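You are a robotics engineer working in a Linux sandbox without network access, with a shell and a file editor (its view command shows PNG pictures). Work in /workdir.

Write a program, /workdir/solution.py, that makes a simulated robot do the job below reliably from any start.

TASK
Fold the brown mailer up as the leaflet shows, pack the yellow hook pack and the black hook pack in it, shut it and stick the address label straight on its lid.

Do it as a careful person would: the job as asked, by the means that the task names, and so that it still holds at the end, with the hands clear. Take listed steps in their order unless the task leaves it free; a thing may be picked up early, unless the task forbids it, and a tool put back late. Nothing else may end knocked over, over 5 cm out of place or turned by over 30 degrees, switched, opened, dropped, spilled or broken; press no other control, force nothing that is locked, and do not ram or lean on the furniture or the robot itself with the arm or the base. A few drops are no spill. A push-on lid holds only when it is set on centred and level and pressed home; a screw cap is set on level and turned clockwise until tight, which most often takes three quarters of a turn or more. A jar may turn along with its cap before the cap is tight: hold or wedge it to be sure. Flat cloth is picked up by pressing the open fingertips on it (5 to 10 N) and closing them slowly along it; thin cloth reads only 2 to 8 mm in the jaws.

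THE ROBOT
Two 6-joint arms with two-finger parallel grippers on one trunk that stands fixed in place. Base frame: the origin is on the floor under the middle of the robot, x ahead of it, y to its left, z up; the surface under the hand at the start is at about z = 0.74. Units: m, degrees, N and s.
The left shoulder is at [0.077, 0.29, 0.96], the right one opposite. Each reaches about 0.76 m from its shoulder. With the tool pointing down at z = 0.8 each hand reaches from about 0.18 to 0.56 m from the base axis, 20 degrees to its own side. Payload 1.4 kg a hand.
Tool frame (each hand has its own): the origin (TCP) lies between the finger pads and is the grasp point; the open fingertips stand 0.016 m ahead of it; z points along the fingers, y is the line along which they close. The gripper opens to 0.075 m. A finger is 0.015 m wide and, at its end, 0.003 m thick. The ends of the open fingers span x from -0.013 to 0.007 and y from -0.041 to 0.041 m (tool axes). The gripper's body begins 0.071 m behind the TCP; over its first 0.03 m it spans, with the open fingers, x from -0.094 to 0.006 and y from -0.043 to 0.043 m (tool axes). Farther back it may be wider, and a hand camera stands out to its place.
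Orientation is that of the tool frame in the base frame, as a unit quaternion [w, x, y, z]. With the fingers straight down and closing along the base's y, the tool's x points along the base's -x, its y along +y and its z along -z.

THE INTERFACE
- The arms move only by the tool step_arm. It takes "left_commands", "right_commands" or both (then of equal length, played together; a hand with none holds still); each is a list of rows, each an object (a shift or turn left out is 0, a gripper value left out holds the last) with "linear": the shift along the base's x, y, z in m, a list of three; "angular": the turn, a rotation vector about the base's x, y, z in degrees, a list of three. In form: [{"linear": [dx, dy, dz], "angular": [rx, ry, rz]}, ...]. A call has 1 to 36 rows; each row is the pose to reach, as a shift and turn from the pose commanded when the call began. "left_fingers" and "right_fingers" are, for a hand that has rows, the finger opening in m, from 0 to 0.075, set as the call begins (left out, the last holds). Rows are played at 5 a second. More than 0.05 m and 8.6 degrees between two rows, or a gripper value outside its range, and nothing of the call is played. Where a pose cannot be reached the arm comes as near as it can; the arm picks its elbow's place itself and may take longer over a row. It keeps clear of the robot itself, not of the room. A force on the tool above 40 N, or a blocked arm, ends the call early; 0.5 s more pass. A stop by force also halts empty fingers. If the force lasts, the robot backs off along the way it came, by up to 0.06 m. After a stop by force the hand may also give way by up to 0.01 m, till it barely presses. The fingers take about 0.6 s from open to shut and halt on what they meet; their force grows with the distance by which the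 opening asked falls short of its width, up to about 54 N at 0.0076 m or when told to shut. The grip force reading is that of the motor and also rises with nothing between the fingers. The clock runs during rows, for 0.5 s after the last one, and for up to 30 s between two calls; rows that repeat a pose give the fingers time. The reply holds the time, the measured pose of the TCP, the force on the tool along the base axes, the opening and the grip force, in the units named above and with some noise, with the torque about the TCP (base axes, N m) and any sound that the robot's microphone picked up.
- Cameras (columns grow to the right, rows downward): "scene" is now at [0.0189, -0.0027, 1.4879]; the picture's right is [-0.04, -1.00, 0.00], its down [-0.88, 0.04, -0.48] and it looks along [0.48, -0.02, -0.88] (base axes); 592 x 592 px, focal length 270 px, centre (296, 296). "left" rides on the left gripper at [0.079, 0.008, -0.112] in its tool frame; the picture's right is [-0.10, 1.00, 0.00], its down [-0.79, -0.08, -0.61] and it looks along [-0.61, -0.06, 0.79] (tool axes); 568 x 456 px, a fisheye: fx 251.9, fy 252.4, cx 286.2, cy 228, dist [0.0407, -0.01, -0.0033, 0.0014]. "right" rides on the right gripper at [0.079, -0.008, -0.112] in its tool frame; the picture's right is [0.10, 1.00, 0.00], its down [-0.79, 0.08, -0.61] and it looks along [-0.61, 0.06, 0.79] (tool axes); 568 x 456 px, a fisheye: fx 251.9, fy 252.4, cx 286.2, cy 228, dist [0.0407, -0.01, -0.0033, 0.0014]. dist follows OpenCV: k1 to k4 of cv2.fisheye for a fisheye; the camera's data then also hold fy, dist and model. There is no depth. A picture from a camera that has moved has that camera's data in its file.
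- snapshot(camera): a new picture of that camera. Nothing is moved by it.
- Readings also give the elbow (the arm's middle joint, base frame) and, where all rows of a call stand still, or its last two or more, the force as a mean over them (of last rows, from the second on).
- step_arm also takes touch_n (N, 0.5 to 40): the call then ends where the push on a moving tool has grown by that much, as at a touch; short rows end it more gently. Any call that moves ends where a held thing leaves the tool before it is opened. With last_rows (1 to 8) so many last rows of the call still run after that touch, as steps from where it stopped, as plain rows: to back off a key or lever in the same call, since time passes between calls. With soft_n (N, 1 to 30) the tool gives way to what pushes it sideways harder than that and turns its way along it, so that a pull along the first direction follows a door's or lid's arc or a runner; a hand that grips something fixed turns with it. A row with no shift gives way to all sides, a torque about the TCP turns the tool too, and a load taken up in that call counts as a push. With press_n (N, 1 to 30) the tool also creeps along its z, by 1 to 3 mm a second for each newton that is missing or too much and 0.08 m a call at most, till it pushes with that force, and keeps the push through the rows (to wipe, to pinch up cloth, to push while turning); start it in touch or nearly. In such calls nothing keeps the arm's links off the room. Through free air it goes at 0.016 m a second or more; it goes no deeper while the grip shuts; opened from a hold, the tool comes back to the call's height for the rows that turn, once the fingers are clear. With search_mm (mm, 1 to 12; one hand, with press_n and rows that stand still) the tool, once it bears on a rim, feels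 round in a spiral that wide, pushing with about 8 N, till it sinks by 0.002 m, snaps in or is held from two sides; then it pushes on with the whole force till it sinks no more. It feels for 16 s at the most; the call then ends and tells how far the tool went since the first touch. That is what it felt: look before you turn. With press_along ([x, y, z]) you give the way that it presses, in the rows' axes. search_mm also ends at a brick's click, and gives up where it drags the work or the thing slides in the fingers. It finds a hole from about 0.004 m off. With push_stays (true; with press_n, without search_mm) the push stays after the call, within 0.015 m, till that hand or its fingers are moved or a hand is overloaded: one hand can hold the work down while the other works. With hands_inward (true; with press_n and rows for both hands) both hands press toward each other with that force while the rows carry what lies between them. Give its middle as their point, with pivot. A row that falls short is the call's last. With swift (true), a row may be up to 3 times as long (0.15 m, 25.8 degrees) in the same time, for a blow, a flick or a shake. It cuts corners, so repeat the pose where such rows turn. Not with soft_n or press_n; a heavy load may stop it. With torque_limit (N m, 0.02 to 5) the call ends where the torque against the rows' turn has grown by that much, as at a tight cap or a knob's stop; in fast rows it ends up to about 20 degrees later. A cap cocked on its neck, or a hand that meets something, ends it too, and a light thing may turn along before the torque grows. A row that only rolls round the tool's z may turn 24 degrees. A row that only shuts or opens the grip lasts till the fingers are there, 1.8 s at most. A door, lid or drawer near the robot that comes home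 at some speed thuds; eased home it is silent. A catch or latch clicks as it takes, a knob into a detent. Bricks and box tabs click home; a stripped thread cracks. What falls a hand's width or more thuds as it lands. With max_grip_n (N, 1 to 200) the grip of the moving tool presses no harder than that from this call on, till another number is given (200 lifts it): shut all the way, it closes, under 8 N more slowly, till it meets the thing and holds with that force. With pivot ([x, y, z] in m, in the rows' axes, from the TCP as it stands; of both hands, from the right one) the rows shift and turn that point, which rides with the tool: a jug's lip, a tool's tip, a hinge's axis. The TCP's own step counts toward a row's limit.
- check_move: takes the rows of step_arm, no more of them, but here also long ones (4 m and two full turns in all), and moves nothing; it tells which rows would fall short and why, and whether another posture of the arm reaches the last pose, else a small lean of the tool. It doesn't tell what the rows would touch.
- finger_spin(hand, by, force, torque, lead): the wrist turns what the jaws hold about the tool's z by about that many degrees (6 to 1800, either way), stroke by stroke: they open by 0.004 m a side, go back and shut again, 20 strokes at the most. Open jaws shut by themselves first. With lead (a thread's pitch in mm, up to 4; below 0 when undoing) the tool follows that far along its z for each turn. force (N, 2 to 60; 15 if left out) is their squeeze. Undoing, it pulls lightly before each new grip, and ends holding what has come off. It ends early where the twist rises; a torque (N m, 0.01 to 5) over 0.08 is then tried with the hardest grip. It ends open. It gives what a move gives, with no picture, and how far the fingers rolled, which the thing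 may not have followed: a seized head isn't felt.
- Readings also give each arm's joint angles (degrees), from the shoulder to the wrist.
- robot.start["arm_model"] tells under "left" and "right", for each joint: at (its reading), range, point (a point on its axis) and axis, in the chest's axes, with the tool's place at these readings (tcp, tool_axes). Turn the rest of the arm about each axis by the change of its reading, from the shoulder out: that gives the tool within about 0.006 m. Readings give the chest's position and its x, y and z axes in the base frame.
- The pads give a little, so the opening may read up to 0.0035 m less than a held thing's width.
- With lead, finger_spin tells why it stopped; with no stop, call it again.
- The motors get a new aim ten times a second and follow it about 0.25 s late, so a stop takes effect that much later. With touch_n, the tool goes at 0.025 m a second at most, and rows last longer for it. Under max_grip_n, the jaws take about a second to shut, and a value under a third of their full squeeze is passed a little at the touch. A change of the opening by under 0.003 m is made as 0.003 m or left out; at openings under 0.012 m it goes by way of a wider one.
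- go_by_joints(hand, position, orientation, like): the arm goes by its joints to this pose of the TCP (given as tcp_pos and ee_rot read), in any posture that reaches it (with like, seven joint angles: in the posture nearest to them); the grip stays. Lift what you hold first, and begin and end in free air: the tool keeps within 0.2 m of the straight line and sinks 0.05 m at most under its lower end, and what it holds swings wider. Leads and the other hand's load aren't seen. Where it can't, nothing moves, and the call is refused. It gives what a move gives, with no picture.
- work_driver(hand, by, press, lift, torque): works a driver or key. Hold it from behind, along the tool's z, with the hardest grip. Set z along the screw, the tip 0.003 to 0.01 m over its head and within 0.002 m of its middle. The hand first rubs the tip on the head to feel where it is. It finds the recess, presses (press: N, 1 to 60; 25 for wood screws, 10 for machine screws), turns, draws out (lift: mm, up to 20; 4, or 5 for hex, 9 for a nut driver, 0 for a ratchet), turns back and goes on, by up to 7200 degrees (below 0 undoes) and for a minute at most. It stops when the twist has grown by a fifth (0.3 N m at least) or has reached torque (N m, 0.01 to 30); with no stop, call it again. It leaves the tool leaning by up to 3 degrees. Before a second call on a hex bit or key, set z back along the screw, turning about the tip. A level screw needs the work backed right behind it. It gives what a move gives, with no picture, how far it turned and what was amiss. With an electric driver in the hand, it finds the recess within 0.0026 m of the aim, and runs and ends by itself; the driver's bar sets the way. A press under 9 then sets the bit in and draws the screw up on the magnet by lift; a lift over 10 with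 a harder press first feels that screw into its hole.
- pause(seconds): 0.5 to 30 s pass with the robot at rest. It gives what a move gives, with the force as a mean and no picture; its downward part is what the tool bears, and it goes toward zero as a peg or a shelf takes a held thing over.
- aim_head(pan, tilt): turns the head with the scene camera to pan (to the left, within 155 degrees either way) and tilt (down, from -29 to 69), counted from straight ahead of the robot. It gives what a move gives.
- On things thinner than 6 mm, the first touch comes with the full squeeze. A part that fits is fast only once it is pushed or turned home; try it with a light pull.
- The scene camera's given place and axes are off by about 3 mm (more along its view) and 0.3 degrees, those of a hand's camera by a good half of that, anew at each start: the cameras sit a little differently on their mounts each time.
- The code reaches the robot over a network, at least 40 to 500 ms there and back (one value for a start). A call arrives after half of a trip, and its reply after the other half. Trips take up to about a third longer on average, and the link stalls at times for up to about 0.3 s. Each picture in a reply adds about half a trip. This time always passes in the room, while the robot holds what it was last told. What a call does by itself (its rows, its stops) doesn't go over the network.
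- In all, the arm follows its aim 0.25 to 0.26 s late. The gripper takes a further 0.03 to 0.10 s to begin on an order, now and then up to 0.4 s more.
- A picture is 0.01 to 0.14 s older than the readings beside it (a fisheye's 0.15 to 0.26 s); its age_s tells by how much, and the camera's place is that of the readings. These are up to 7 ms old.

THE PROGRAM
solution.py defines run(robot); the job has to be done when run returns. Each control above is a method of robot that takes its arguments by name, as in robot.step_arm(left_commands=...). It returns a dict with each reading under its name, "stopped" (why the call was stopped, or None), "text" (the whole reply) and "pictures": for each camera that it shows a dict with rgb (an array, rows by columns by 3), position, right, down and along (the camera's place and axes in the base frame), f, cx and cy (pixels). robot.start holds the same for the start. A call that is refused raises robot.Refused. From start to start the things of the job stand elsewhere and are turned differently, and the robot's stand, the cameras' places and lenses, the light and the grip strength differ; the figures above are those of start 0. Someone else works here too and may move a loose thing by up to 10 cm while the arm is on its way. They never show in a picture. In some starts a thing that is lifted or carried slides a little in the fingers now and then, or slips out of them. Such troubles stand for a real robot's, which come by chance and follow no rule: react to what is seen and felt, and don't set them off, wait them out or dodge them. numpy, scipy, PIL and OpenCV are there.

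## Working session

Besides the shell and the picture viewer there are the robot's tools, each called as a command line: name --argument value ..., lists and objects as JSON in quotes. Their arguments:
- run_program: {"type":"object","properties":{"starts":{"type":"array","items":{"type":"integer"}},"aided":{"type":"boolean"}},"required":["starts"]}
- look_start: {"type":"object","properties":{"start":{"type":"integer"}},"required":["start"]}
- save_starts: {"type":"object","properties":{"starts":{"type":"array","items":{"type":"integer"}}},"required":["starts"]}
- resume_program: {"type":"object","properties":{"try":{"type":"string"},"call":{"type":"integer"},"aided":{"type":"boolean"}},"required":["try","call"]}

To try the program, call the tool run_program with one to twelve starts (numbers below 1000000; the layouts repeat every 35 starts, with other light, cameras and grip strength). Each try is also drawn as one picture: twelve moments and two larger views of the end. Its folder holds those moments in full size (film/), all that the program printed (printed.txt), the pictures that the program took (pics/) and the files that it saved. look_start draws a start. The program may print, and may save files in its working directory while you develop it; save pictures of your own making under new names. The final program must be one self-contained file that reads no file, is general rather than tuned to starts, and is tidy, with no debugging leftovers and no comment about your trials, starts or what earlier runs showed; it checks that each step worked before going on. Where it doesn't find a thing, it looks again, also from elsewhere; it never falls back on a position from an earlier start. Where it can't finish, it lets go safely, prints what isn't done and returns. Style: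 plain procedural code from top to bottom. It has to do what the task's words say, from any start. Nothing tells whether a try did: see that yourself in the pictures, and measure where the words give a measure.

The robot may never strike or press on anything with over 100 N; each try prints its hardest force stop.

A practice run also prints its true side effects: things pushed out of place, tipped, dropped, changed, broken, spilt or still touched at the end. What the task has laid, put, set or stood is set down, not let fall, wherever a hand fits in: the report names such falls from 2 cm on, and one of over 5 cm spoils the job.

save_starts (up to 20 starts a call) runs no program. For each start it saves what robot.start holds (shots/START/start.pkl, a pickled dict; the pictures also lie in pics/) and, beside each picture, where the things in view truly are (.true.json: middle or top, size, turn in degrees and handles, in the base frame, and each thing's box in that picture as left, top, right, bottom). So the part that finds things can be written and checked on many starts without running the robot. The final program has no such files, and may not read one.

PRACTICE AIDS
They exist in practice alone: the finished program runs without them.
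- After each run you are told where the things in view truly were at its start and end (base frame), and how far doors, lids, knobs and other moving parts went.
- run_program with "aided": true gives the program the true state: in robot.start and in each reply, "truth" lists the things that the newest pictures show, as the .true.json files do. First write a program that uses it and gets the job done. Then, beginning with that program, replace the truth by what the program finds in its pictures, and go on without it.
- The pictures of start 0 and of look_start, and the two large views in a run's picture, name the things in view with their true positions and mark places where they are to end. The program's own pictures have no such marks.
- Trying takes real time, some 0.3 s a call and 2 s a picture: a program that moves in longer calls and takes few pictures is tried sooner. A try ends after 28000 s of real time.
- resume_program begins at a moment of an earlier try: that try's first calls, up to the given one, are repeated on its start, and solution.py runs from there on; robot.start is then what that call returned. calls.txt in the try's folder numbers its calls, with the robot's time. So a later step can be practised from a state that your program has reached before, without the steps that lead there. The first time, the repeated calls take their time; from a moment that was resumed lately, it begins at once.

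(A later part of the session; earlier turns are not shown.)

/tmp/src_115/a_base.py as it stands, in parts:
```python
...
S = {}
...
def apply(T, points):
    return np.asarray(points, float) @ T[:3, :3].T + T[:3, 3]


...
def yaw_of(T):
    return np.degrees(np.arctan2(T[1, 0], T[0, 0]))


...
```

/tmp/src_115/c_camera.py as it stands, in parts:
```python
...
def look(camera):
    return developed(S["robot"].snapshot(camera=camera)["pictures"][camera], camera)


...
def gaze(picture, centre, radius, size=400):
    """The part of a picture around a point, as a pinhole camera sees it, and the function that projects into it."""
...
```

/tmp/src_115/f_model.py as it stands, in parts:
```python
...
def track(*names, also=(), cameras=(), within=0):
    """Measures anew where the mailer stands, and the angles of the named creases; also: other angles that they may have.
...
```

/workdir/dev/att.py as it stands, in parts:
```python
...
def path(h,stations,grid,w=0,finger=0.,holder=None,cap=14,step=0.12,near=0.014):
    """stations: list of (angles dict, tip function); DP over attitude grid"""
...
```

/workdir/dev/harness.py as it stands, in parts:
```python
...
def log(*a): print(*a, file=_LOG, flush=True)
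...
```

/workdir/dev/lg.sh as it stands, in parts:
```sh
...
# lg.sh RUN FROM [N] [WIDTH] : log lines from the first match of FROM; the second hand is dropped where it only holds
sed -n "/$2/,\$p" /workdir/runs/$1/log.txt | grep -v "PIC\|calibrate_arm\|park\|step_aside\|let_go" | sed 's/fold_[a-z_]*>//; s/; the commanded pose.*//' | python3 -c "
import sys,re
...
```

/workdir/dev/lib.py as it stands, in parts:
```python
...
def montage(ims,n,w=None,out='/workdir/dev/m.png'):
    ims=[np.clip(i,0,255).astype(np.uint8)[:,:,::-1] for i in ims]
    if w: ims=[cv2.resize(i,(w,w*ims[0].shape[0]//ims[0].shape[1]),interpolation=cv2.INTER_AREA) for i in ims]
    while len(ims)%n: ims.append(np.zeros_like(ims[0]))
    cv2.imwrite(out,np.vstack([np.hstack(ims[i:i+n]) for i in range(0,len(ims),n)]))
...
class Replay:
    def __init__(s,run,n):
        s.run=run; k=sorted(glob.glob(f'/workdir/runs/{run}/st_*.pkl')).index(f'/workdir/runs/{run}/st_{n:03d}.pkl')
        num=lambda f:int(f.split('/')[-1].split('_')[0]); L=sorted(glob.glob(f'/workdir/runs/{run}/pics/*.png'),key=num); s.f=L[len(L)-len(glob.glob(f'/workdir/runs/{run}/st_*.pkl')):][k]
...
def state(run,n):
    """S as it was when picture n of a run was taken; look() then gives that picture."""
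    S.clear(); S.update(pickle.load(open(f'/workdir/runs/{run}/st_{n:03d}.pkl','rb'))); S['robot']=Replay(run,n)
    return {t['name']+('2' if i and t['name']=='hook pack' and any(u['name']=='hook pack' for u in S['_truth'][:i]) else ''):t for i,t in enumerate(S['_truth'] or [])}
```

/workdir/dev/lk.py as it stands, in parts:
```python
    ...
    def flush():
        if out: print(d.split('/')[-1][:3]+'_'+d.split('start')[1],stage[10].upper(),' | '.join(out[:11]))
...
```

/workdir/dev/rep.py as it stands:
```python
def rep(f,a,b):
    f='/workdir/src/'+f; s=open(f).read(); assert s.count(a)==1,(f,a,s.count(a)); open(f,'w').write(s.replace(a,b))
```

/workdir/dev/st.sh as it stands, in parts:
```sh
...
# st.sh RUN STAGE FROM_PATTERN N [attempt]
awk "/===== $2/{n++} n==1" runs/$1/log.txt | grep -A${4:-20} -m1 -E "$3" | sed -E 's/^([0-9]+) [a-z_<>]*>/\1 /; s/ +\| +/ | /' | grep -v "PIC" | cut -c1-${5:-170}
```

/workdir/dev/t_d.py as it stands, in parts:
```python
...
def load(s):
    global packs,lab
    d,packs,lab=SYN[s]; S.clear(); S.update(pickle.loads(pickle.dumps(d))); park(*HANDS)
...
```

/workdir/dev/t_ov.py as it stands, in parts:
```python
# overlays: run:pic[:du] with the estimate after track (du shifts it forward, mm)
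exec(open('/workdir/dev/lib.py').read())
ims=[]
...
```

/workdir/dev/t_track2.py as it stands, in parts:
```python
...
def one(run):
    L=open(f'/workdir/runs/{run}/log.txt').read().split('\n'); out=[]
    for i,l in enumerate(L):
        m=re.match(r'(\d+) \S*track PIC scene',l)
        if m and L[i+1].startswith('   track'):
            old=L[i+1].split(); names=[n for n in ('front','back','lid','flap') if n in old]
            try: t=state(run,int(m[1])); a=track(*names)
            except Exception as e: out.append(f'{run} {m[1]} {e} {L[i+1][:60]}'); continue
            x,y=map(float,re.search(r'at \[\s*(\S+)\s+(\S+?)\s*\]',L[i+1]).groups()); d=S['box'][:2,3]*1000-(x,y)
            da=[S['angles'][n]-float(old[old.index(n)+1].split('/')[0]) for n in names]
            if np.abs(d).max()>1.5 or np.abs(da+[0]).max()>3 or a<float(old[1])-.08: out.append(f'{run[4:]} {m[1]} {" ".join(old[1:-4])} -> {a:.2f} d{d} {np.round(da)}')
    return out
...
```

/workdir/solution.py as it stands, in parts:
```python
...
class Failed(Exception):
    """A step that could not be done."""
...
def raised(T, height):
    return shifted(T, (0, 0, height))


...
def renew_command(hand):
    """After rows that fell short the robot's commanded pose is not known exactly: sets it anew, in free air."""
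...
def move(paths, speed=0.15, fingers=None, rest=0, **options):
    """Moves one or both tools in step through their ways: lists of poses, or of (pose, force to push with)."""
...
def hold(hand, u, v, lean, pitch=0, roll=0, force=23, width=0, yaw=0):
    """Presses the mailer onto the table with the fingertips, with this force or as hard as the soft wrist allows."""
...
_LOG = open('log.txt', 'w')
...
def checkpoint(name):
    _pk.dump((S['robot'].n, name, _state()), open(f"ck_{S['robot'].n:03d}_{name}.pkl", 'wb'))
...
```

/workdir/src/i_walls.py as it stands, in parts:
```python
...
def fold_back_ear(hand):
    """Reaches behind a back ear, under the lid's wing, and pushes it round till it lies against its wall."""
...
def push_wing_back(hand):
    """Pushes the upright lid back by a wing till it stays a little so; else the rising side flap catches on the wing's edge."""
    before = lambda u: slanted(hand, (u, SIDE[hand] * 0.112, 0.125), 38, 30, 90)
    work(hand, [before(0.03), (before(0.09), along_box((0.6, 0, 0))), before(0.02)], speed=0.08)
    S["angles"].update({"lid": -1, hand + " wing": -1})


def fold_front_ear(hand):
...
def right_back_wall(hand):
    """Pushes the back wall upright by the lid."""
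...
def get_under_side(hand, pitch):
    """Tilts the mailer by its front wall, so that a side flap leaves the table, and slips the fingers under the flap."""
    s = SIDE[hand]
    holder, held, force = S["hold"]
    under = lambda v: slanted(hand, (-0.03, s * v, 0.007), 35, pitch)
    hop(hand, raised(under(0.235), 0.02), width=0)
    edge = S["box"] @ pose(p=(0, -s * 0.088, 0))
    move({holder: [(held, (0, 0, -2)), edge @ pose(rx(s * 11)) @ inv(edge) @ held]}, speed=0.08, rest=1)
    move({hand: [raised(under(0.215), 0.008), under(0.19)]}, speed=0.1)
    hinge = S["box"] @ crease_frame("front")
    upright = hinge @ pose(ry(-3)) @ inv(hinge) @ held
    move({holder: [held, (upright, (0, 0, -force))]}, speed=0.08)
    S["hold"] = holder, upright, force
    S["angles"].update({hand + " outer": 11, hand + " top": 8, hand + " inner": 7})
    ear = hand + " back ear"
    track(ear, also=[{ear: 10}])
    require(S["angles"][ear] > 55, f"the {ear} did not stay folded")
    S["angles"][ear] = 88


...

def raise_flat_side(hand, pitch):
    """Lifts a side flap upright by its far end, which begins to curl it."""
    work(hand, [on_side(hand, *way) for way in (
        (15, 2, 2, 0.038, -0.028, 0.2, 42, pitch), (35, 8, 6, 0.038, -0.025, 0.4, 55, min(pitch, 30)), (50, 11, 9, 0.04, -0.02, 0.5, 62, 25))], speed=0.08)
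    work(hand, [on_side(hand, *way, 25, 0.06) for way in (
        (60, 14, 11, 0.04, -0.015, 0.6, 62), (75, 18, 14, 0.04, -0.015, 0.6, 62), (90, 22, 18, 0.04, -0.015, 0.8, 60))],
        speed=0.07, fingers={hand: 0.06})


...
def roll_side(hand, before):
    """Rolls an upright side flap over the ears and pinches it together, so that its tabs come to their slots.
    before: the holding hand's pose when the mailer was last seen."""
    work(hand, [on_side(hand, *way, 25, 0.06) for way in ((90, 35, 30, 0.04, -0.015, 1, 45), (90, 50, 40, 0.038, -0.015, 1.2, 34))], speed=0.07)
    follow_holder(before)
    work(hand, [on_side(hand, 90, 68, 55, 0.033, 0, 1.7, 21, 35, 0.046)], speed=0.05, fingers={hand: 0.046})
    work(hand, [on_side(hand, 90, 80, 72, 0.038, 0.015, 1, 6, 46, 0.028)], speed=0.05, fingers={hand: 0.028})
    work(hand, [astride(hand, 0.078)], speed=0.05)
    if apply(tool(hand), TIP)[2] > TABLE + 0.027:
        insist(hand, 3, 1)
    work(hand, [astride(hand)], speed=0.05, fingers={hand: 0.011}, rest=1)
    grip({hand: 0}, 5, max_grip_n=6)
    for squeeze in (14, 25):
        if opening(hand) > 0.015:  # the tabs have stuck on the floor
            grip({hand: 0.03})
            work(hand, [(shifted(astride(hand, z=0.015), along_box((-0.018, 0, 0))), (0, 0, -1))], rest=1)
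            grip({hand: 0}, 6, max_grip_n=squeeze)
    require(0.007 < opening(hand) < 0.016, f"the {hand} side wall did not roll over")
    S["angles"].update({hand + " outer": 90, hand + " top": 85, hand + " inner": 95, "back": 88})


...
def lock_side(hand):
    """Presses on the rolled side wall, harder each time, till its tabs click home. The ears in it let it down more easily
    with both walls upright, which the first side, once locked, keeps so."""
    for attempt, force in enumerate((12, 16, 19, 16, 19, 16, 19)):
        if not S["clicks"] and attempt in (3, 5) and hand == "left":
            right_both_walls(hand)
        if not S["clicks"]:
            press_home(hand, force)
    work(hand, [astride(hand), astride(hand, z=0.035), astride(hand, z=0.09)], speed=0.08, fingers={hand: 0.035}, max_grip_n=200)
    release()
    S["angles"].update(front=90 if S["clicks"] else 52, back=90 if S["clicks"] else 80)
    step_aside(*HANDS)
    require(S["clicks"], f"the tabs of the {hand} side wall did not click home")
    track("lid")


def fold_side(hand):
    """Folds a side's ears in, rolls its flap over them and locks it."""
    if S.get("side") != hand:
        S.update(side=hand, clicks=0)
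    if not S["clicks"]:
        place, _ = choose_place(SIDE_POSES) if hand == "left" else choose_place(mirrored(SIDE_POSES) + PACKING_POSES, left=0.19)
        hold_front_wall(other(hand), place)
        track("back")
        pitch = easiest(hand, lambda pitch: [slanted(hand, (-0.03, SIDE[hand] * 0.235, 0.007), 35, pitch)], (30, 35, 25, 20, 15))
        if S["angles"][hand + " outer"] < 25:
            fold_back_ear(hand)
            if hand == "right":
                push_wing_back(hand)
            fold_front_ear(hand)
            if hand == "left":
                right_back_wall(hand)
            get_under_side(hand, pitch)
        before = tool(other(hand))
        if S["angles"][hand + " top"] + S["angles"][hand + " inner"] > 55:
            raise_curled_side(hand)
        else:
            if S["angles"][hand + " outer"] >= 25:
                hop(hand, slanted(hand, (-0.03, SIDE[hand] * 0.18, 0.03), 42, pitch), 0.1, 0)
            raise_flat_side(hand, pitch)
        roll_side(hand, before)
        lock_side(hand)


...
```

```bash
cd /workdir && sh(){ grep -v PIC runs/$1/log.txt | awk -v a=$2 -v b=$3 '$1+0>=a && $1+0<=b' | sed -E 's/^([0-9]+) //; s/^/ /' | cut -c1-${4:-130}; }; grep -E "=====" runs/119_start103/log.txt; grep -v PIC runs/119_start103/log.txt | awk '$1+0>=96 && $1+0<=128' | cut -c1-150; sed -n '/^def lift_lid/,$p' src/h_fold.py
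```

```text
===== survey t=0 
===== fold_front_wall t=6 
===== fold_back_wall t=181 
===== end t=380 cpu=37 
96 fold_back_wall>lift_lid L(123,90,91)d(1,2,-2)F(-3,-1,2)w30.0 R(-18,-2,3)d(3,5,6)F(0,2,15)w0.0 |  
97 fold_back_wall>lift_lid L(115,148,102)d(-1,1,-0)F(-4,-4,2)w30.0 R(-18,-2,3)d(3,5,6)F(1,1,16)w0.0 |  
98 lift_lid>let_go R(-18,-2,93)d(0,-2,-1)F(0,-1,-2)w0.0 |  
99 step_aside>travel L(0,210,130)d(-0,0,1)F(4,-0,-0)w30.0 R(0,-210,130)d(-1,0,-0)F(-0,-1,-0)w0.0 |  
101 hop>travel R(-78,-71,71)d(-1,-2,-2)F(1,-0,3)w70.0 |  
102 pinch_front_wall>pinch R(-70,-42,31)d(0,-1,-1)F(-2,-3,2)w70.0 |  
103 pinch>grip R(-70,-42,31)d(10,10,8)F(0,0,2)w2.4 |  
104 bring_to>hold_front_wall R(-61,-42,33)d(4,7,4)F(-1,0,6)w2.6 |  
105 bring_to>hold_front_wall L(0,210,130)d(-3,-0,-0)F(-3,1,-1)w30.0 R(-61,-42,35)d(2,4,3)F(0,2,-1)w2.6 |  
106 bring_to>hold_front_wall R(-61,-42,33)d(2,7,5)F(-1,-3,12)w2.6 |  
107 bring_to>release R(-61,-42,33)d(-0,3,1)F(-2,-4,3)w2.6 |  
108 release>grip R(-61,-42,33)d(1,4,3)F(0,-0,1)w66.2 |  
109 bring_to>release R(-68,-76,82)d(-0,0,0)F(2,3,-2)w66.2 |  
110 step_aside>travel L(-0,210,130)d(-2,-1,-1)F(-3,-1,-1)w30.0 R(-0,-210,130)d(-1,-1,-3)F(-3,-1,-2)w66.2 |  
112 hop>travel R(-12,-172,28)d(-2,0,-1)F(-1,1,4)w70.2 |  
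113 raise_back_wall>hold R(-12,-172,3)d(7,8,10)F(-1,-1,1)w70.2 |   !! stopped in row 4 (right hand): the force on the tool passed its limit at 40 N (t
114 clear_hands L(-3,208,129)d(0,0,0)F(0,-1,0)w30.0 |  
115 clear_hands>grip L(-3,208,129)d(0,-0,0)F(0,1,0)w50.0 |  
116 clear_hands L(-15,221,176)d(-0,-1,0)F(-1,-1,-2)w50.0 |  
117 clear_hands L(-15,221,176)d(-0,-1,0)F(0,0,-2)w50.0 |  
118 park>travel L(-109,301,440)d(-2,1,1)F(1,-1,1)w50.0 |  
119 clear_hands R(-16,-173,3)d(0,0,0)F(-1,-1,1)w70.0 |  
120 clear_hands>grip R(-16,-173,3)d(-0,0,0)F(0,0,-0)w75.0 |  
121 clear_hands R(-32,-202,41)d(-0,0,-0)F(1,3,-2)w75.0 |  
122 clear_hands R(-32,-202,100)d(-0,-1,1)F(-1,2,-4)w75.0 |  
123 park>travel R(-1,-332,440)d(2,-1,-3)F(0,2,-0)w75.0 |  
124 park>travel L(-109,301,440)d(-2,1,2)F(1,1,-1)w50.0 R(-1,-332,440)d(2,-1,-2)F(-1,1,-2)w75.0 |  
126 hop>travel R(-12,-172,28)d(-1,-2,-1)F(1,-1,3)w70.0 |  
127 raise_back_wall>hold R(-12,-172,3)d(5,5,6)F(-2,-4,18)w70.0 |   !! right hand out of reach, approached as far as the arm can: row 6 (row 6: the arm
128 clear_hands L(-112,302,442)d(-2,1,2)F(0,-1,-1)w50.0 |  
def lift_lid(place):
    """Lifts the blank by its front wall and trails it to a place, takes the wing of the lid that is then off the table,
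    sets the blank down and pulls the lid up."""
    hand, holder = "left", "right"
    grasp = lambda angle: inv(S["box"]) @ on_front_wall(holder, angle, 0.03, 30)
    landed = easiest(holder, lambda T: [T, backed(T, 0.045)], [place @ grasp(angle) for angle in (66, 72, 78, 84)])
    bent = max(0, S["angles"]["back"] - 4)
    drooping = pose(ry(19), (-0.003, 0, -0.023)) @ on_wing(4 + bent, 10 + bent, 22)
    aloft = easiest(hand, lambda T: [T @ drooping, backed(T @ drooping, 0.07)],
                    [place @ pose(rz(yaw) @ rx(15), (0, -0.02, 0.1)) for yaw in (0, 7, 14, 21)])
    pinch_front_wall(holder, 0.03, 30)
    hop(hand, backed(aloft @ drooping, 0.07), 0.1, 0.066)
    move({holder: [raised(S["aim"][holder], 0.03), aloft @ grasp(66)]}, speed=0.1, rest=2)
    move({hand: aloft @ drooping}, speed=0.1)
    grip({hand: 0})
    caught = opening(hand) > 0.001
    S["box"] = place
    move({holder: [raised(landed, 0.04), landed],
          hand: [raised(place @ on_wing(12, 12, 24), 0.025), place @ on_wing(24, 24, 26)]}, speed=0.08)
    require(caught, "the lid's wing was not caught")
    S["hold"] = holder, landed, 0
    release(0.05, 0.045)
    hold(holder, -0.02, 0, 15, 20, 90, force=15)
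    S["angles"].update({"back": 22, "lid": 2, "left wing": 26})
    track()
    strain = lambda a: np.sign(a) * min(abs(a), 8 + 0.37 * abs(a))
    work(hand, [(S["box"] @ on_wing(back, lid, fold), (0.057 * strain(back) - 0.049 * strain(lid - back)) * tangent("back", back))
                for back, lid, fold in ((24, 24, 26), (42, 39, 26), (60, 54, 23), (80, 70, 20), (100, 86, 18))], speed=0.07, rest=3)
    work(hand, [S["box"] @ on_wing(75, 70, 15), S["box"] @ on_wing(52, 52, 12)], speed=0.07)
    work(hand, [S["aim"][hand]], fingers={hand: 0.03}, rest=2)
    work(hand, [backed(S["aim"][hand], 0.06)])
    let_go(0.09)
    S["angles"].update({"back": 46, "lid": 0, "left wing": 10})
    step_aside(*HANDS)
    track("back", also=[{"back": 0}])
    require(S["angles"]["back"] > 22, "the lid did not stay up")


def behind_lid(hand, angle, radius, pitch, v=0.058, yaw=0):
    """The pose of shut fingers that come from the side behind the lid, at this angle of the back wall."""
    lean, roll = (np.interp(angle, (122, 160), ends) for ends in ((62, 32), (0, 45)))
    return slanted(hand, on_arc("back", angle, radius, SIDE[hand] * v, 0.0065), lean, pitch, roll, yaw=yaw)


def push_lid(hand, way, rest=0):
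    """Pushes the back wall round its crease by the lid. way: rows of the angle, the radius, the hand's pitch and, if any, its yaw."""
    work(hand, [(behind_lid(hand, angle, radius, pitch, 0.058, *yaw), spring("back", angle) / radius * tangent("back", angle))
                for angle, radius, pitch, *yaw in way], speed=0.08, rest=rest)


def leave_lid(hand, *angles):
    """Lets the back wall spring back through these angles and takes the fingers out to the side."""
    at = lambda angle, v, yaw: behind_lid(hand, angle, 0.084, max(0, 70 - angle), v, yaw)
    yaw = easiest(hand, lambda yaw: [at(angles[-1], v, yaw) for v in (0.058, 0.15)], (0, 8, 16))
    work(hand, [at(angle, 0.058, yaw * (angle < 105)) for angle in angles] + [at(angles[-1], 0.15, yaw)], speed=0.1)


def raise_back_wall():
    """Bends the back wall far over, by the lid, so that it comes to rest about upright."""
    bring_to(choose_place(BACK_POSES + TAKING_POSES, 0.23, WIDE_FEET)[0])
    start = np.clip(S["angles"]["back"] - 16, 25, 50)
    yaw = easiest("right", lambda yaw: [slanted("right", (-0.012, -0.172, z), 42, 0, 90, yaw=yaw) for z in (CARD, 0.03)], (0, 15, -15, 30, 45))
    hold("right", -0.012, -0.172, 42, 0, 90, width=0.07, yaw=yaw)
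    held = tool("right")
    yaw = easiest("left", lambda yaw: [behind_lid("left", start, 0.11, 20, v, yaw) for v in (0.15, 0.058)], (0, 8, 16, 24))
    go("left", behind_lid("left", start, 0.11, 20, 0.15, yaw), 0)
    push_lid("left", [(start, 0.11, 20, yaw), (55, 0.095, 14, yaw / 2), (70, 0.082, 8), (90, 0.075, 0), (105, 0.076, 0), (122, 0.078, 5)], 1)
    rest, S["angles"]["back"] = S["angles"]["back"], 118
    track()
    S["angles"]["back"] = rest
    push_lid("left", [(122, 0.078, 5), (137, 0.078, 10), (150, 0.076, 15), (168, 0.074, 15)], 2)
    insist("left", 11, rest=3)
    S["hold"] = "right", shifted(S["hold"][1], (tool("right") - held)[:3, 3] * (1, 1, 0)), S["hold"][2]
    leave_lid("left", 132, 118, 100, 76)
    let_go(0.09)
    S["angles"].update({"back": 88, "left back ear": -18, "right back ear": -18})
    step_aside(*HANDS)
    track("front", "back")
```

```bash
cd /workdir && for d in runs/119_start*; do echo -n "$(stat -c %y $d/printed.txt | cut -c12-16) "; done; echo; for d in runs/110_start* runs/115_start* runs/119_start*; do echo -n "$(basename $d | sed s/_start/:/) "; grep -E "L\(5,74,44\)" $d/log.txt | head -1 | sed -E 's/.*L\(5,74,44\)(d\([-0-9,]*\)).*\| /\1 /; s/!!.*//; s/box.*//' | tr '\n' ';' ; done; echo; grep -n "click" runs/119_start102/log.txt | cut -c1-90
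```

```text
12:12 12:15 12:17 11:54 12:12 12:08 12:12 12:11 12:10 12:11 12:11 12:10 
110:10 d(-0,-2,-1) lt=74 li=48 ;110:13 d(-6,-1,1) lbe=93 lt=70 li=54 ;110:14 d(-1,-2,3) lt=75 li=43 ;110:16 d(-5,-1,-0) lt=71 li=56 ;110:17 d(-5,-1,-1) lt=70 li=54 ;110:18 d(-2,-2,3) lt=66 li=50 ;110:21 d(-1,-1,4) lt=64 li=53 ;110:22 d(-4,-2,1) lt=76 li=39 ;110:24 d(-2,-0,2) Lid=1 lt=81 li=35 ;110:25 d(1,-3,4) lt=69 li=47 ;110:27 d(-5,-1,-0) lbe=93 lt=71 li=49 ;110:28 d(-0,-3,3) lbe=93 lt=70 li=49 ;115:10 d(-2,-2,-2) lt=72 li=52 ;115:16 d(3,-5,7) lt=68 li=45 ;115:21 d(0,-2,5) lt=67 li=47 ;115:24 d(-3,-1,1) lt=74 li=47 ;115:27 d(-3,-1,1) lt=71 li=47 ;115:29 d(-6,-2,0) lt=72 li=48 ;115:30 d(-3,-2,3) lt=77 li=41 ;115:32 d(1,-3,5) lt=74 li=41 ;115:33 d(-0,-3,4) lt=74 li=39 ;115:34 d(-4,-0,1) lt=74 li=50 ;115:39 d(-1,-1,2) lt=73 li=50 ;115:61 d(-2,-2,4) lt=75 li=41 ;119:100 d(-1,-2,5)  ;119:101 d(-8,-1,-2)  ;119:102 d(8,-6,10)  ;119:103 119:104 d(-2,-3,5)  ;119:105 d(6,-7,10)  ;119:106 d(4,-3,8)  ;119:107 d(-4,-1,2)  ;119:108 d(-5,-1,-0)  ;119:109 d(-6,-1,-0)  ;119:110 d(-5,-2,-1)  ;119:111 d(-4,0,0)  ;
294:272 press_home>grip L(36,85,17)d(5,-2,8)F(-6,1,30)w11.2 |   !! heard: click, click
340:314 lock_side>press_home L(-58,38,33)d(2,2,-4)F(-0,1,8)w2.3 R(36,-85,17)d(-3,11,8)F(-2
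```

```bash
cd /workdir && cat > /tmp/t2.py <<'EOF'
exec(open('dev/lib.py').read())
import os
ims=[]
for run in ('119_start102','119_start105','119_start106'):
    L=open(f'runs/{run}/log.txt').read().split('\n')
    k=[int(l.split()[0]) for l in L if 'raise_flat_side' in l][0]-1
    ns=sorted(int(os.path.basename(f)[3:6]) for f in glob.glob(f'runs/{run}/st_*.pkl'))
    for n in (max(n for n in ns if n<=k), min(n for n in ns if n>k)):
        state(run,n); p=look('scene'); rgb,_=gaze(p,apply(S['box'],(0,0.05,0.03)),0.17); im=(255*(np.clip(rgb,0,255)/255)**0.7).astype(np.uint8).copy(); cv2.putText(im,f'{run[-3:]} {n}',(4,16),0,0.5,(255,255,0),1); ims.append(im)
        print(run,n,S['box'][:2,3]*1000,round(yaw_of(S['box'])),{k:round(v) for k,v in S['angles'].items() if k in('front','back','lid','left wing')})
montage([ims[i] for i in (0,2,4,1,3,5)],3,330)
EOF
python3 /tmp/t2.py
```

```text
119_start102 145 [395.4  72.1] 2 {'front': 88, 'back': 69, 'lid': 0, 'left wing': 10}
119_start102 174 [399.2  64.4] 2 {'front': 52, 'back': 80, 'lid': 0, 'left wing': 10}
119_start105 145 [467.9   3.1] -2 {'front': 88, 'back': 73, 'lid': 0, 'left wing': 10}
119_start105 177 [470.1  -4.1] -2 {'front': 52, 'back': 80, 'lid': 0, 'left wing': 10}
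119_start106 145 [391.6 -54.4] -5 {'front': 88, 'back': 80, 'lid': 0, 'left wing': 10}
119_start106 162 [393.1 -61.9] -5 {'front': 90, 'back': 90, 'lid': 0, 'left wing': 10}
```

View /workdir/dev/m.png

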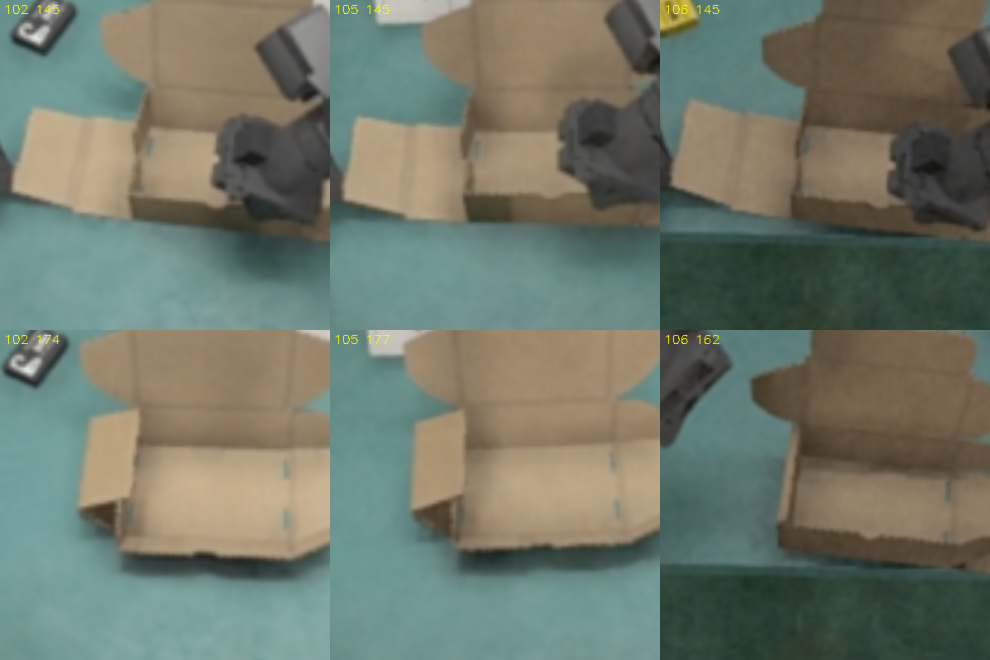

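```bash
cd /workdir && cat > /tmp/t2.py <<'EOF'
import glob,pickle,re,os,numpy as np
for run in sorted(glob.glob('runs/119_start*'))+['runs/115_start16','runs/115_start21','runs/115_start34','runs/115_start27']:
    L=open(run+'/log.txt').read().split('\n')
    ck=glob.glob(run+'/ck_*fold_side_left.pkl')
    if not ck: continue
    b0=pickle.load(open(ck[0],'rb'))[2]['angles']['back']
    k=[int(l.split()[0]) for l in L if 'raise_flat_side' in l][0]-1
    n=max(n for n in (int(os.path.basename(f)[3:6]) for f in glob.glob(run+'/st_*.pkl')) if n<=k)
    b1=pickle.load(open(f'{run}/st_{n:03d}.pkl','rb'))['angles']['back']
    ins=[l for l in L if 'raise_back_wall>insist' in l or ('raise_back_wall>push_lid' in l)]
    f=lambda l: re.sub(r'.*?L(\([-0-9,]*\)d\([-0-9,]*\)F\([-0-9,]*\)).*?R\([-0-9,]*\)(d\([-0-9,]*\)).*\|(.*?)(box.*)?$',r'\1 R\2\3',l)[:70]
    print(run[5:8],run[14:],round(b0),round(b1),len(ins),f(ins[-1]))
EOF
python3 /tmp/t2.py; sed -n '/^def insist/,/^def /p;/^def hold(/,/^def /p' src/*.py | grep -v '^$' | head -40
```

```text
119 100 84 76 4 (-15,58,23)d(29,-13,24)F(6,0,9) Rd(4,-4,4)  
119 101 84 73 4 (-15,58,23)d(27,-12,17)F(7,-2,8) Rd(-2,-1,9)  
119 102 82 69 4 (-15,58,23)d(32,-7,18)F(3,1,12) Rd(-0,1,4)  
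119 104 84 76 4 (-15,58,23)d(33,-8,17)F(5,0,10) Rd(2,0,8)  
119 105 77 73 4 (-15,58,23)d(-51,23,-18)F(0,0,2) Rd(8,-6,6)  
119 106 85 80 4 (-15,58,23)d(26,-14,20)F(3,1,14) Rd(0,1,6)  
119 107 84 77 4 (-15,58,23)d(25,-6,18)F(2,2,13) Rd(-0,1,5)  
119 108 85 75 4 (-15,58,23)d(30,-9,20)F(2,1,13) Rd(0,1,4)  
119 109 83 78 4 (-15,58,23)d(34,-10,18)F(6,0,13) Rd(2,2,9)  
119 110 84 75 4 (-15,58,23)d(27,-6,19)F(0,3,13) Rd(-2,2,3)  
119 111 82 75 4 (-15,58,23)d(33,-6,17)F(6,-1,10) Rd(2,3,7)  
115 16 82 73 4 (-15,58,23)d(31,-7,17)F(5,-1,9) Rd(0,1,5) B=144 lbe=-16 rbe=-16 
115 21 85 77 4 (-15,58,23)d(33,-15,22)F(6,1,12) Rd(2,-1,8) B=147 lbe=-22 rbe=-22 
115 34 84 78 4 (-15,58,23)d(26,-8,15)F(8,-1,8) Rd(3,-1,9) B=144 lbe=-17 rbe=-17 
115 27 85 80 4 (-15,58,23)d(27,-5,18)F(1,2,14) Rd(2,8,12) B=147 lbe=-24 rbe=-24 
def hold(hand, u, v, lean, pitch=0, roll=0, force=23, width=0, yaw=0):
    """Presses the mailer onto the table with the fingertips, with this force or as hard as the soft wrist allows."""
    T = slanted(hand, (u, v, CARD), lean, pitch, roll, yaw=yaw)
    force *= min(1, 22 / angle_between(T, wound_up(hand, T, (0, 0, -force))))
    hop(hand, raised(T, 0.025), width=width)
    move({hand: [T, (T, (0, 0, -force))]}, speed=0.08)
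    S["hold"] = hand, T, force
def let_go(height):
def insist(hand, limit, rest):
    """Pushes harder, up to a limit, till the fingertips are where they are aimed."""
    for _ in range(2):
        q = motor_joints(hand, S["aim"][hand])[0]
        tip = lambda force: apply(arm_frames(hand, q + wind_up(hand, q, force))[4], TIP)
        give = np.stack([tip(0.1 * axis) - tip(np.zeros(3)) for axis in np.eye(3)], 1) / 0.1
        push = S["push"][hand] + np.linalg.solve(give, apply(S["aim"][hand], TIP) - apply(tool(hand), TIP))
        work(hand, [(S["aim"][hand], push * min(1, limit / np.linalg.norm(push)))], rest=rest)
def spring(name, angle):
```

```bash
cd /workdir; for r in 115_start16 115_start21 115_start27 115_start24; do echo -n "$r: "; awk '/raise_back_wall>insist/{on=1} /lock_side/{if(on) exit} on' runs/$r/log.txt | grep -E "[ |]B=" | sed -E 's/^([0-9]+) ([a-z_<>]*) .*[ |](B=[-0-9]+).*/\2 \3/; s/^[a-z_]*>//' | tr '\n' ';'; echo; done; grep -n "def angles_text" -A12 solution.py | grep -i "abs" | cut -c1-200;  grep -v PIC runs/119_start105/log.txt | awk '$1+0>=113 && $1+0<=120' | sed -E 's/^([0-9]+) [a-z_<>]*>/\1 /' | cut -c1-110;  grep -v PIC runs/119_start103/log.txt | awk '$1+0==113 || $1+0==127' | cut -c150-420
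```

```text
115_start16: insist B=142;insist B=144;pinch B=81;grip B=78;hold_front_wall B=73;bend B=60;push_lid B=92;leave_lid B=79;
115_start21: insist B=144;insist B=147;pinch B=83;grip B=79;bend B=64;push_lid B=92;leave_lid B=84;get_under_side B=82;
115_start27: insist B=145;insist B=147;pinch B=84;grip B=79;bend B=66;push_lid B=92;leave_lid B=84;roll_side B=82;
115_start24: insist B=141;insist B=144;pinch B=82;grip B=78;bend B=65;push_lid B=92;leave_lid B=83;raise_flat_side B=81;
2117-    d = truth(); return ' '.join(f"{k}={d[k]:.0f}" for k in SHORT.values() if k in d and abs(d[k]) > 0.6)
113 hold R(-12,-172,3)d(-1,2,3)F(-2,1,26)w69.5 |  
114 travel L(159,150,42)d(2,2,-1)F(-8,-2,1)w0.0 |  
115 push_lid L(21,58,71)d(6,3,-7)F(6,1,-2)w0.0 R(-12,-172,3)d(0,2,6)F(1,-1,24)w69.5 |  
117 push_lid L(-15,58,23)d(29,-9,15)F(4,0,6)w0.0 R(-6,-180,3)d(0,1,3)F(-4,1,26)w69.5 |  
118 insist L(-15,58,23)d(26,-10,15)F(6,-2,6)w0.0 R(-6,-180,3)d(2,-1,6)F(-1,0,25)w69.5 |  
119 insist L(-15,58,23)d(-51,23,-18)F(0,0,2)w0.0 R(-6,-180,3)d(8,-6,6)F(-1,1,25)w69.7 |  
120 leave_lid L(83,150,81)d(-1,-0,2)F(-6,-2,1)w0.0 R(1,-187,3)d(-0,1,4)F(-1,1,26)w69.3 |  
the readings are from after the stop); the commanded pose is now the measured one
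m would meet the robot's body; short by 0.026 m and 5.0 degrees)
```

```bash
cd /workdir && cat > /tmp/t2.py <<'EOF'
exec(open('dev/lib.py').read())
import os
for run in ['119_start%d'%n for n in (100,101,102,104,105,106,107,111)]+['115_start16','115_start21']:
    L=open(f'runs/{run}/log.txt').read().split('\n')
    k=[int(l.split()[0]) for l in L if 'raise_flat_side' in l][0]-1
    n=max(n for n in (int(os.path.basename(f)[3:6]) for f in glob.glob(f'runs/{run}/st_*.pkl')) if n<=k)
    state(run,n); S['angles']['left back ear']=88; a=track('back'); print(run[-3:],round(S['angles']['back']),round(a,2),end=' | ')
    if run[-3:] in('102','105','106'):
        print(); print('\n'.join(re.sub(r'^\d+ [a-z_<>]*>','',l)[:75] for l in L if 'right_back_wall>push_lid' in l or 'right_back_wall>leave_lid' in l)[:152])
EOF
python3 /tmp/t2.py; sed -n '/^def spring/,/^def /p' src/*.py | grep -v '^$' | head -8
```

```text
100 83 0.9 | 101 77 0.75 | 102 69 0.8 | 
push_lid L(49,58,81)d(13,13,-13)F(5,5,-5)w0.0 R(-61,-39,33)d(3,2,8)F(-2,-3,
leave_lid L(89,150,79)d(-2,1,-1)F(-6,-3,2)w0.0 R(-61,-39,33)d(4,2,8)F(-1,-2
104 75 0.93 | 105 75 0.88 | 
push_lid L(49,58,81)d(14,15,-9)F(5,4,-3)w0.0 R(-59,-43,33)d(4,1,6)F(-0,-0,1
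leave_lid L(89,150,79)d(-0,0,0)F(-12,-2,1)w0.0 R(-59,-43,33)d(4,1,6)F(-3,-1
106 84 0.96 | 
push_lid L(49,58,81)d(12,6,-1)F(7,1,-0)w0.0 R(-58,-45,33)d(4,0,3)F(1,0,10)w
leave_lid L(89,150,79)d(-1,1,-1)F(-12,-3,3)w0.0 R(-58,-45,33)d(4,0,4)F(-3,-
107 81 0.96 | 111 81 0.93 | t16 78 0.95 | t21 83 0.96 | def spring(name, angle):
    """The moment (N m) with which a crease resists at this angle."""
    length = np.ptp(apply(UNCREASE[name], PANELS[name][2])[:, 1])
    return 0.014 * length * np.clip(angle - S["angles"][name], 0, 8 + 0.39 * max(angle, 0))
def bend(hand, name, radius, way, rest=0):
```

```bash
cd /workdir && cp -r src /tmp/src_119 && cat > /tmp/e.py <<'EOF'
exec(open('dev/rep.py').read())
import glob,os
F=[os.path.basename(f) for f in glob.glob('src/*.py') if 'def hold(hand' in open(f).read()][0]
rep(F,'''with this force or as hard as the soft wrist allows."""''','''with this force or as hard as the arm allows."""''')
rep(F,'''    move({hand: [T, (T, (0, 0, -force))]}, speed=0.08)
    S["hold"] = hand, T, force
''','''    for share in (1, 0.75, 0.55):
        try:
            move({hand: [T, (T, (0, 0, -share * force))]}, speed=0.08)
            S["hold"] = hand, T, share * force
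            return
        except Failed:
            move({hand: raised(T, 0.025)})
            renew_command(hand)
    raise Failed(f"the {hand} hand could not hold the mailer down")
''')
rep('i_walls.py','''    track(ear, also=[{ear: 10}])
''','''    track(ear, *["back"] * (hand == "left"), also=[{ear: 10}])
''')
rep('i_walls.py',''', hand + " inner": 95, "back": 88})''',''', hand + " inner": 95})''')
rep('i_walls.py','''    for attempt, force in enumerate((12, 16, 19, 16, 19, 16, 19)):
        if not S["clicks"] and attempt in (3, 5) and hand == "left":
''','''    leaning = S["angles"]["back"] < 79
    for attempt, force in enumerate((11, 14, 17, 15, 19, 15, 19)):
        if not S["clicks"] and attempt in (0 if leaning else 2, 3, 5) and hand == "left":
''')
rep('i_walls.py','''        if S["angles"][hand + " outer"] < 25:
            fold_back_ear(hand)
            if hand == "right":
                push_wing_back(hand)
            fold_front_ear(hand)
            if hand == "left":
                right_back_wall(hand)
            get_under_side(hand, pitch)
''','''        flat = S["angles"][hand + " outer"] < 25
        if flat:
            fold_back_ear(hand)
            if hand == "right":
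                push_wing_back(hand)
            fold_front_ear(hand)
        if hand == "left":
            right_back_wall(hand)
        if flat:
            get_under_side(hand, pitch)
''')
rep('i_walls.py','''            if S["angles"][hand + " outer"] >= 25:
''','''            if not flat:
''')
EOF
python3 /tmp/e.py && python3 dev/build.py until=fold_side_right tries=2 && grep -n "_UNTIL\|until" solution.py | head -4 | cut -c1-160; grep -n "^def track" -A3 src/f_model.py | cut -c1-170
```

```text
2181:    if name == _UNTIL: checkpoint(name); raise _Stop
2202:_UNTIL='fold_side_right'
62:def track(*names, also=(), cameras=(), within=0):
63-    """Measures anew where the mailer stands, and the angles of the named creases; also: other angles that they may have.
64-    within: how far (mm) it may have been moved. Gives how well the pictures agree."""
65-    pictures = [look(camera) for camera in ("scene", *cameras)]
```

```bash
cd /workdir && python3 - <<'EOF'
s=open('solution.py').read()
s=s.replace("if name == _UNTIL: checkpoint(name); raise _Stop","if name == _UNTIL: checkpoint(name); _LOG.flush(); raise RuntimeError('partial test build: stopped on purpose')")
open('solution.py','w').write(s)
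EOF
sed -n 2186,2200p solution.py | cut -c1-140
```

```text
            log('FAILED', repr(e), angles_text()); print(f"[{S['robot'].n}] {name}", angles_text()); wrapped.n += 1
            if wrapped.n >= _TRIES or not isinstance(e, (Failed, S['robot'].Refused)): print(repr(e) if isinstance(e, Failed) else _tb.forma
            raise
    wrapped.n = 0
    return _keep(survey if step is survey else wrapped, *args)
def track(*names, **kw):
    out = _track(*names, **kw); d = truth()
    log('   track %.2f' % out, box_text(), *['%s %.0f/%.0f' % (n, S['angles'][n], d.get([k for k in LONG if LONG[k] == n][0], -999)) for n i
    return out
_run = run
def run(robot):
    try: _run(robot)
    except _Stop: pass
    log('===== end t=%.0f cpu=%.0f' % (S['robot'].t, _time.process_time()), angles_text()); print('calls', S['robot'].n, 't=%.0f' % S['robot
```

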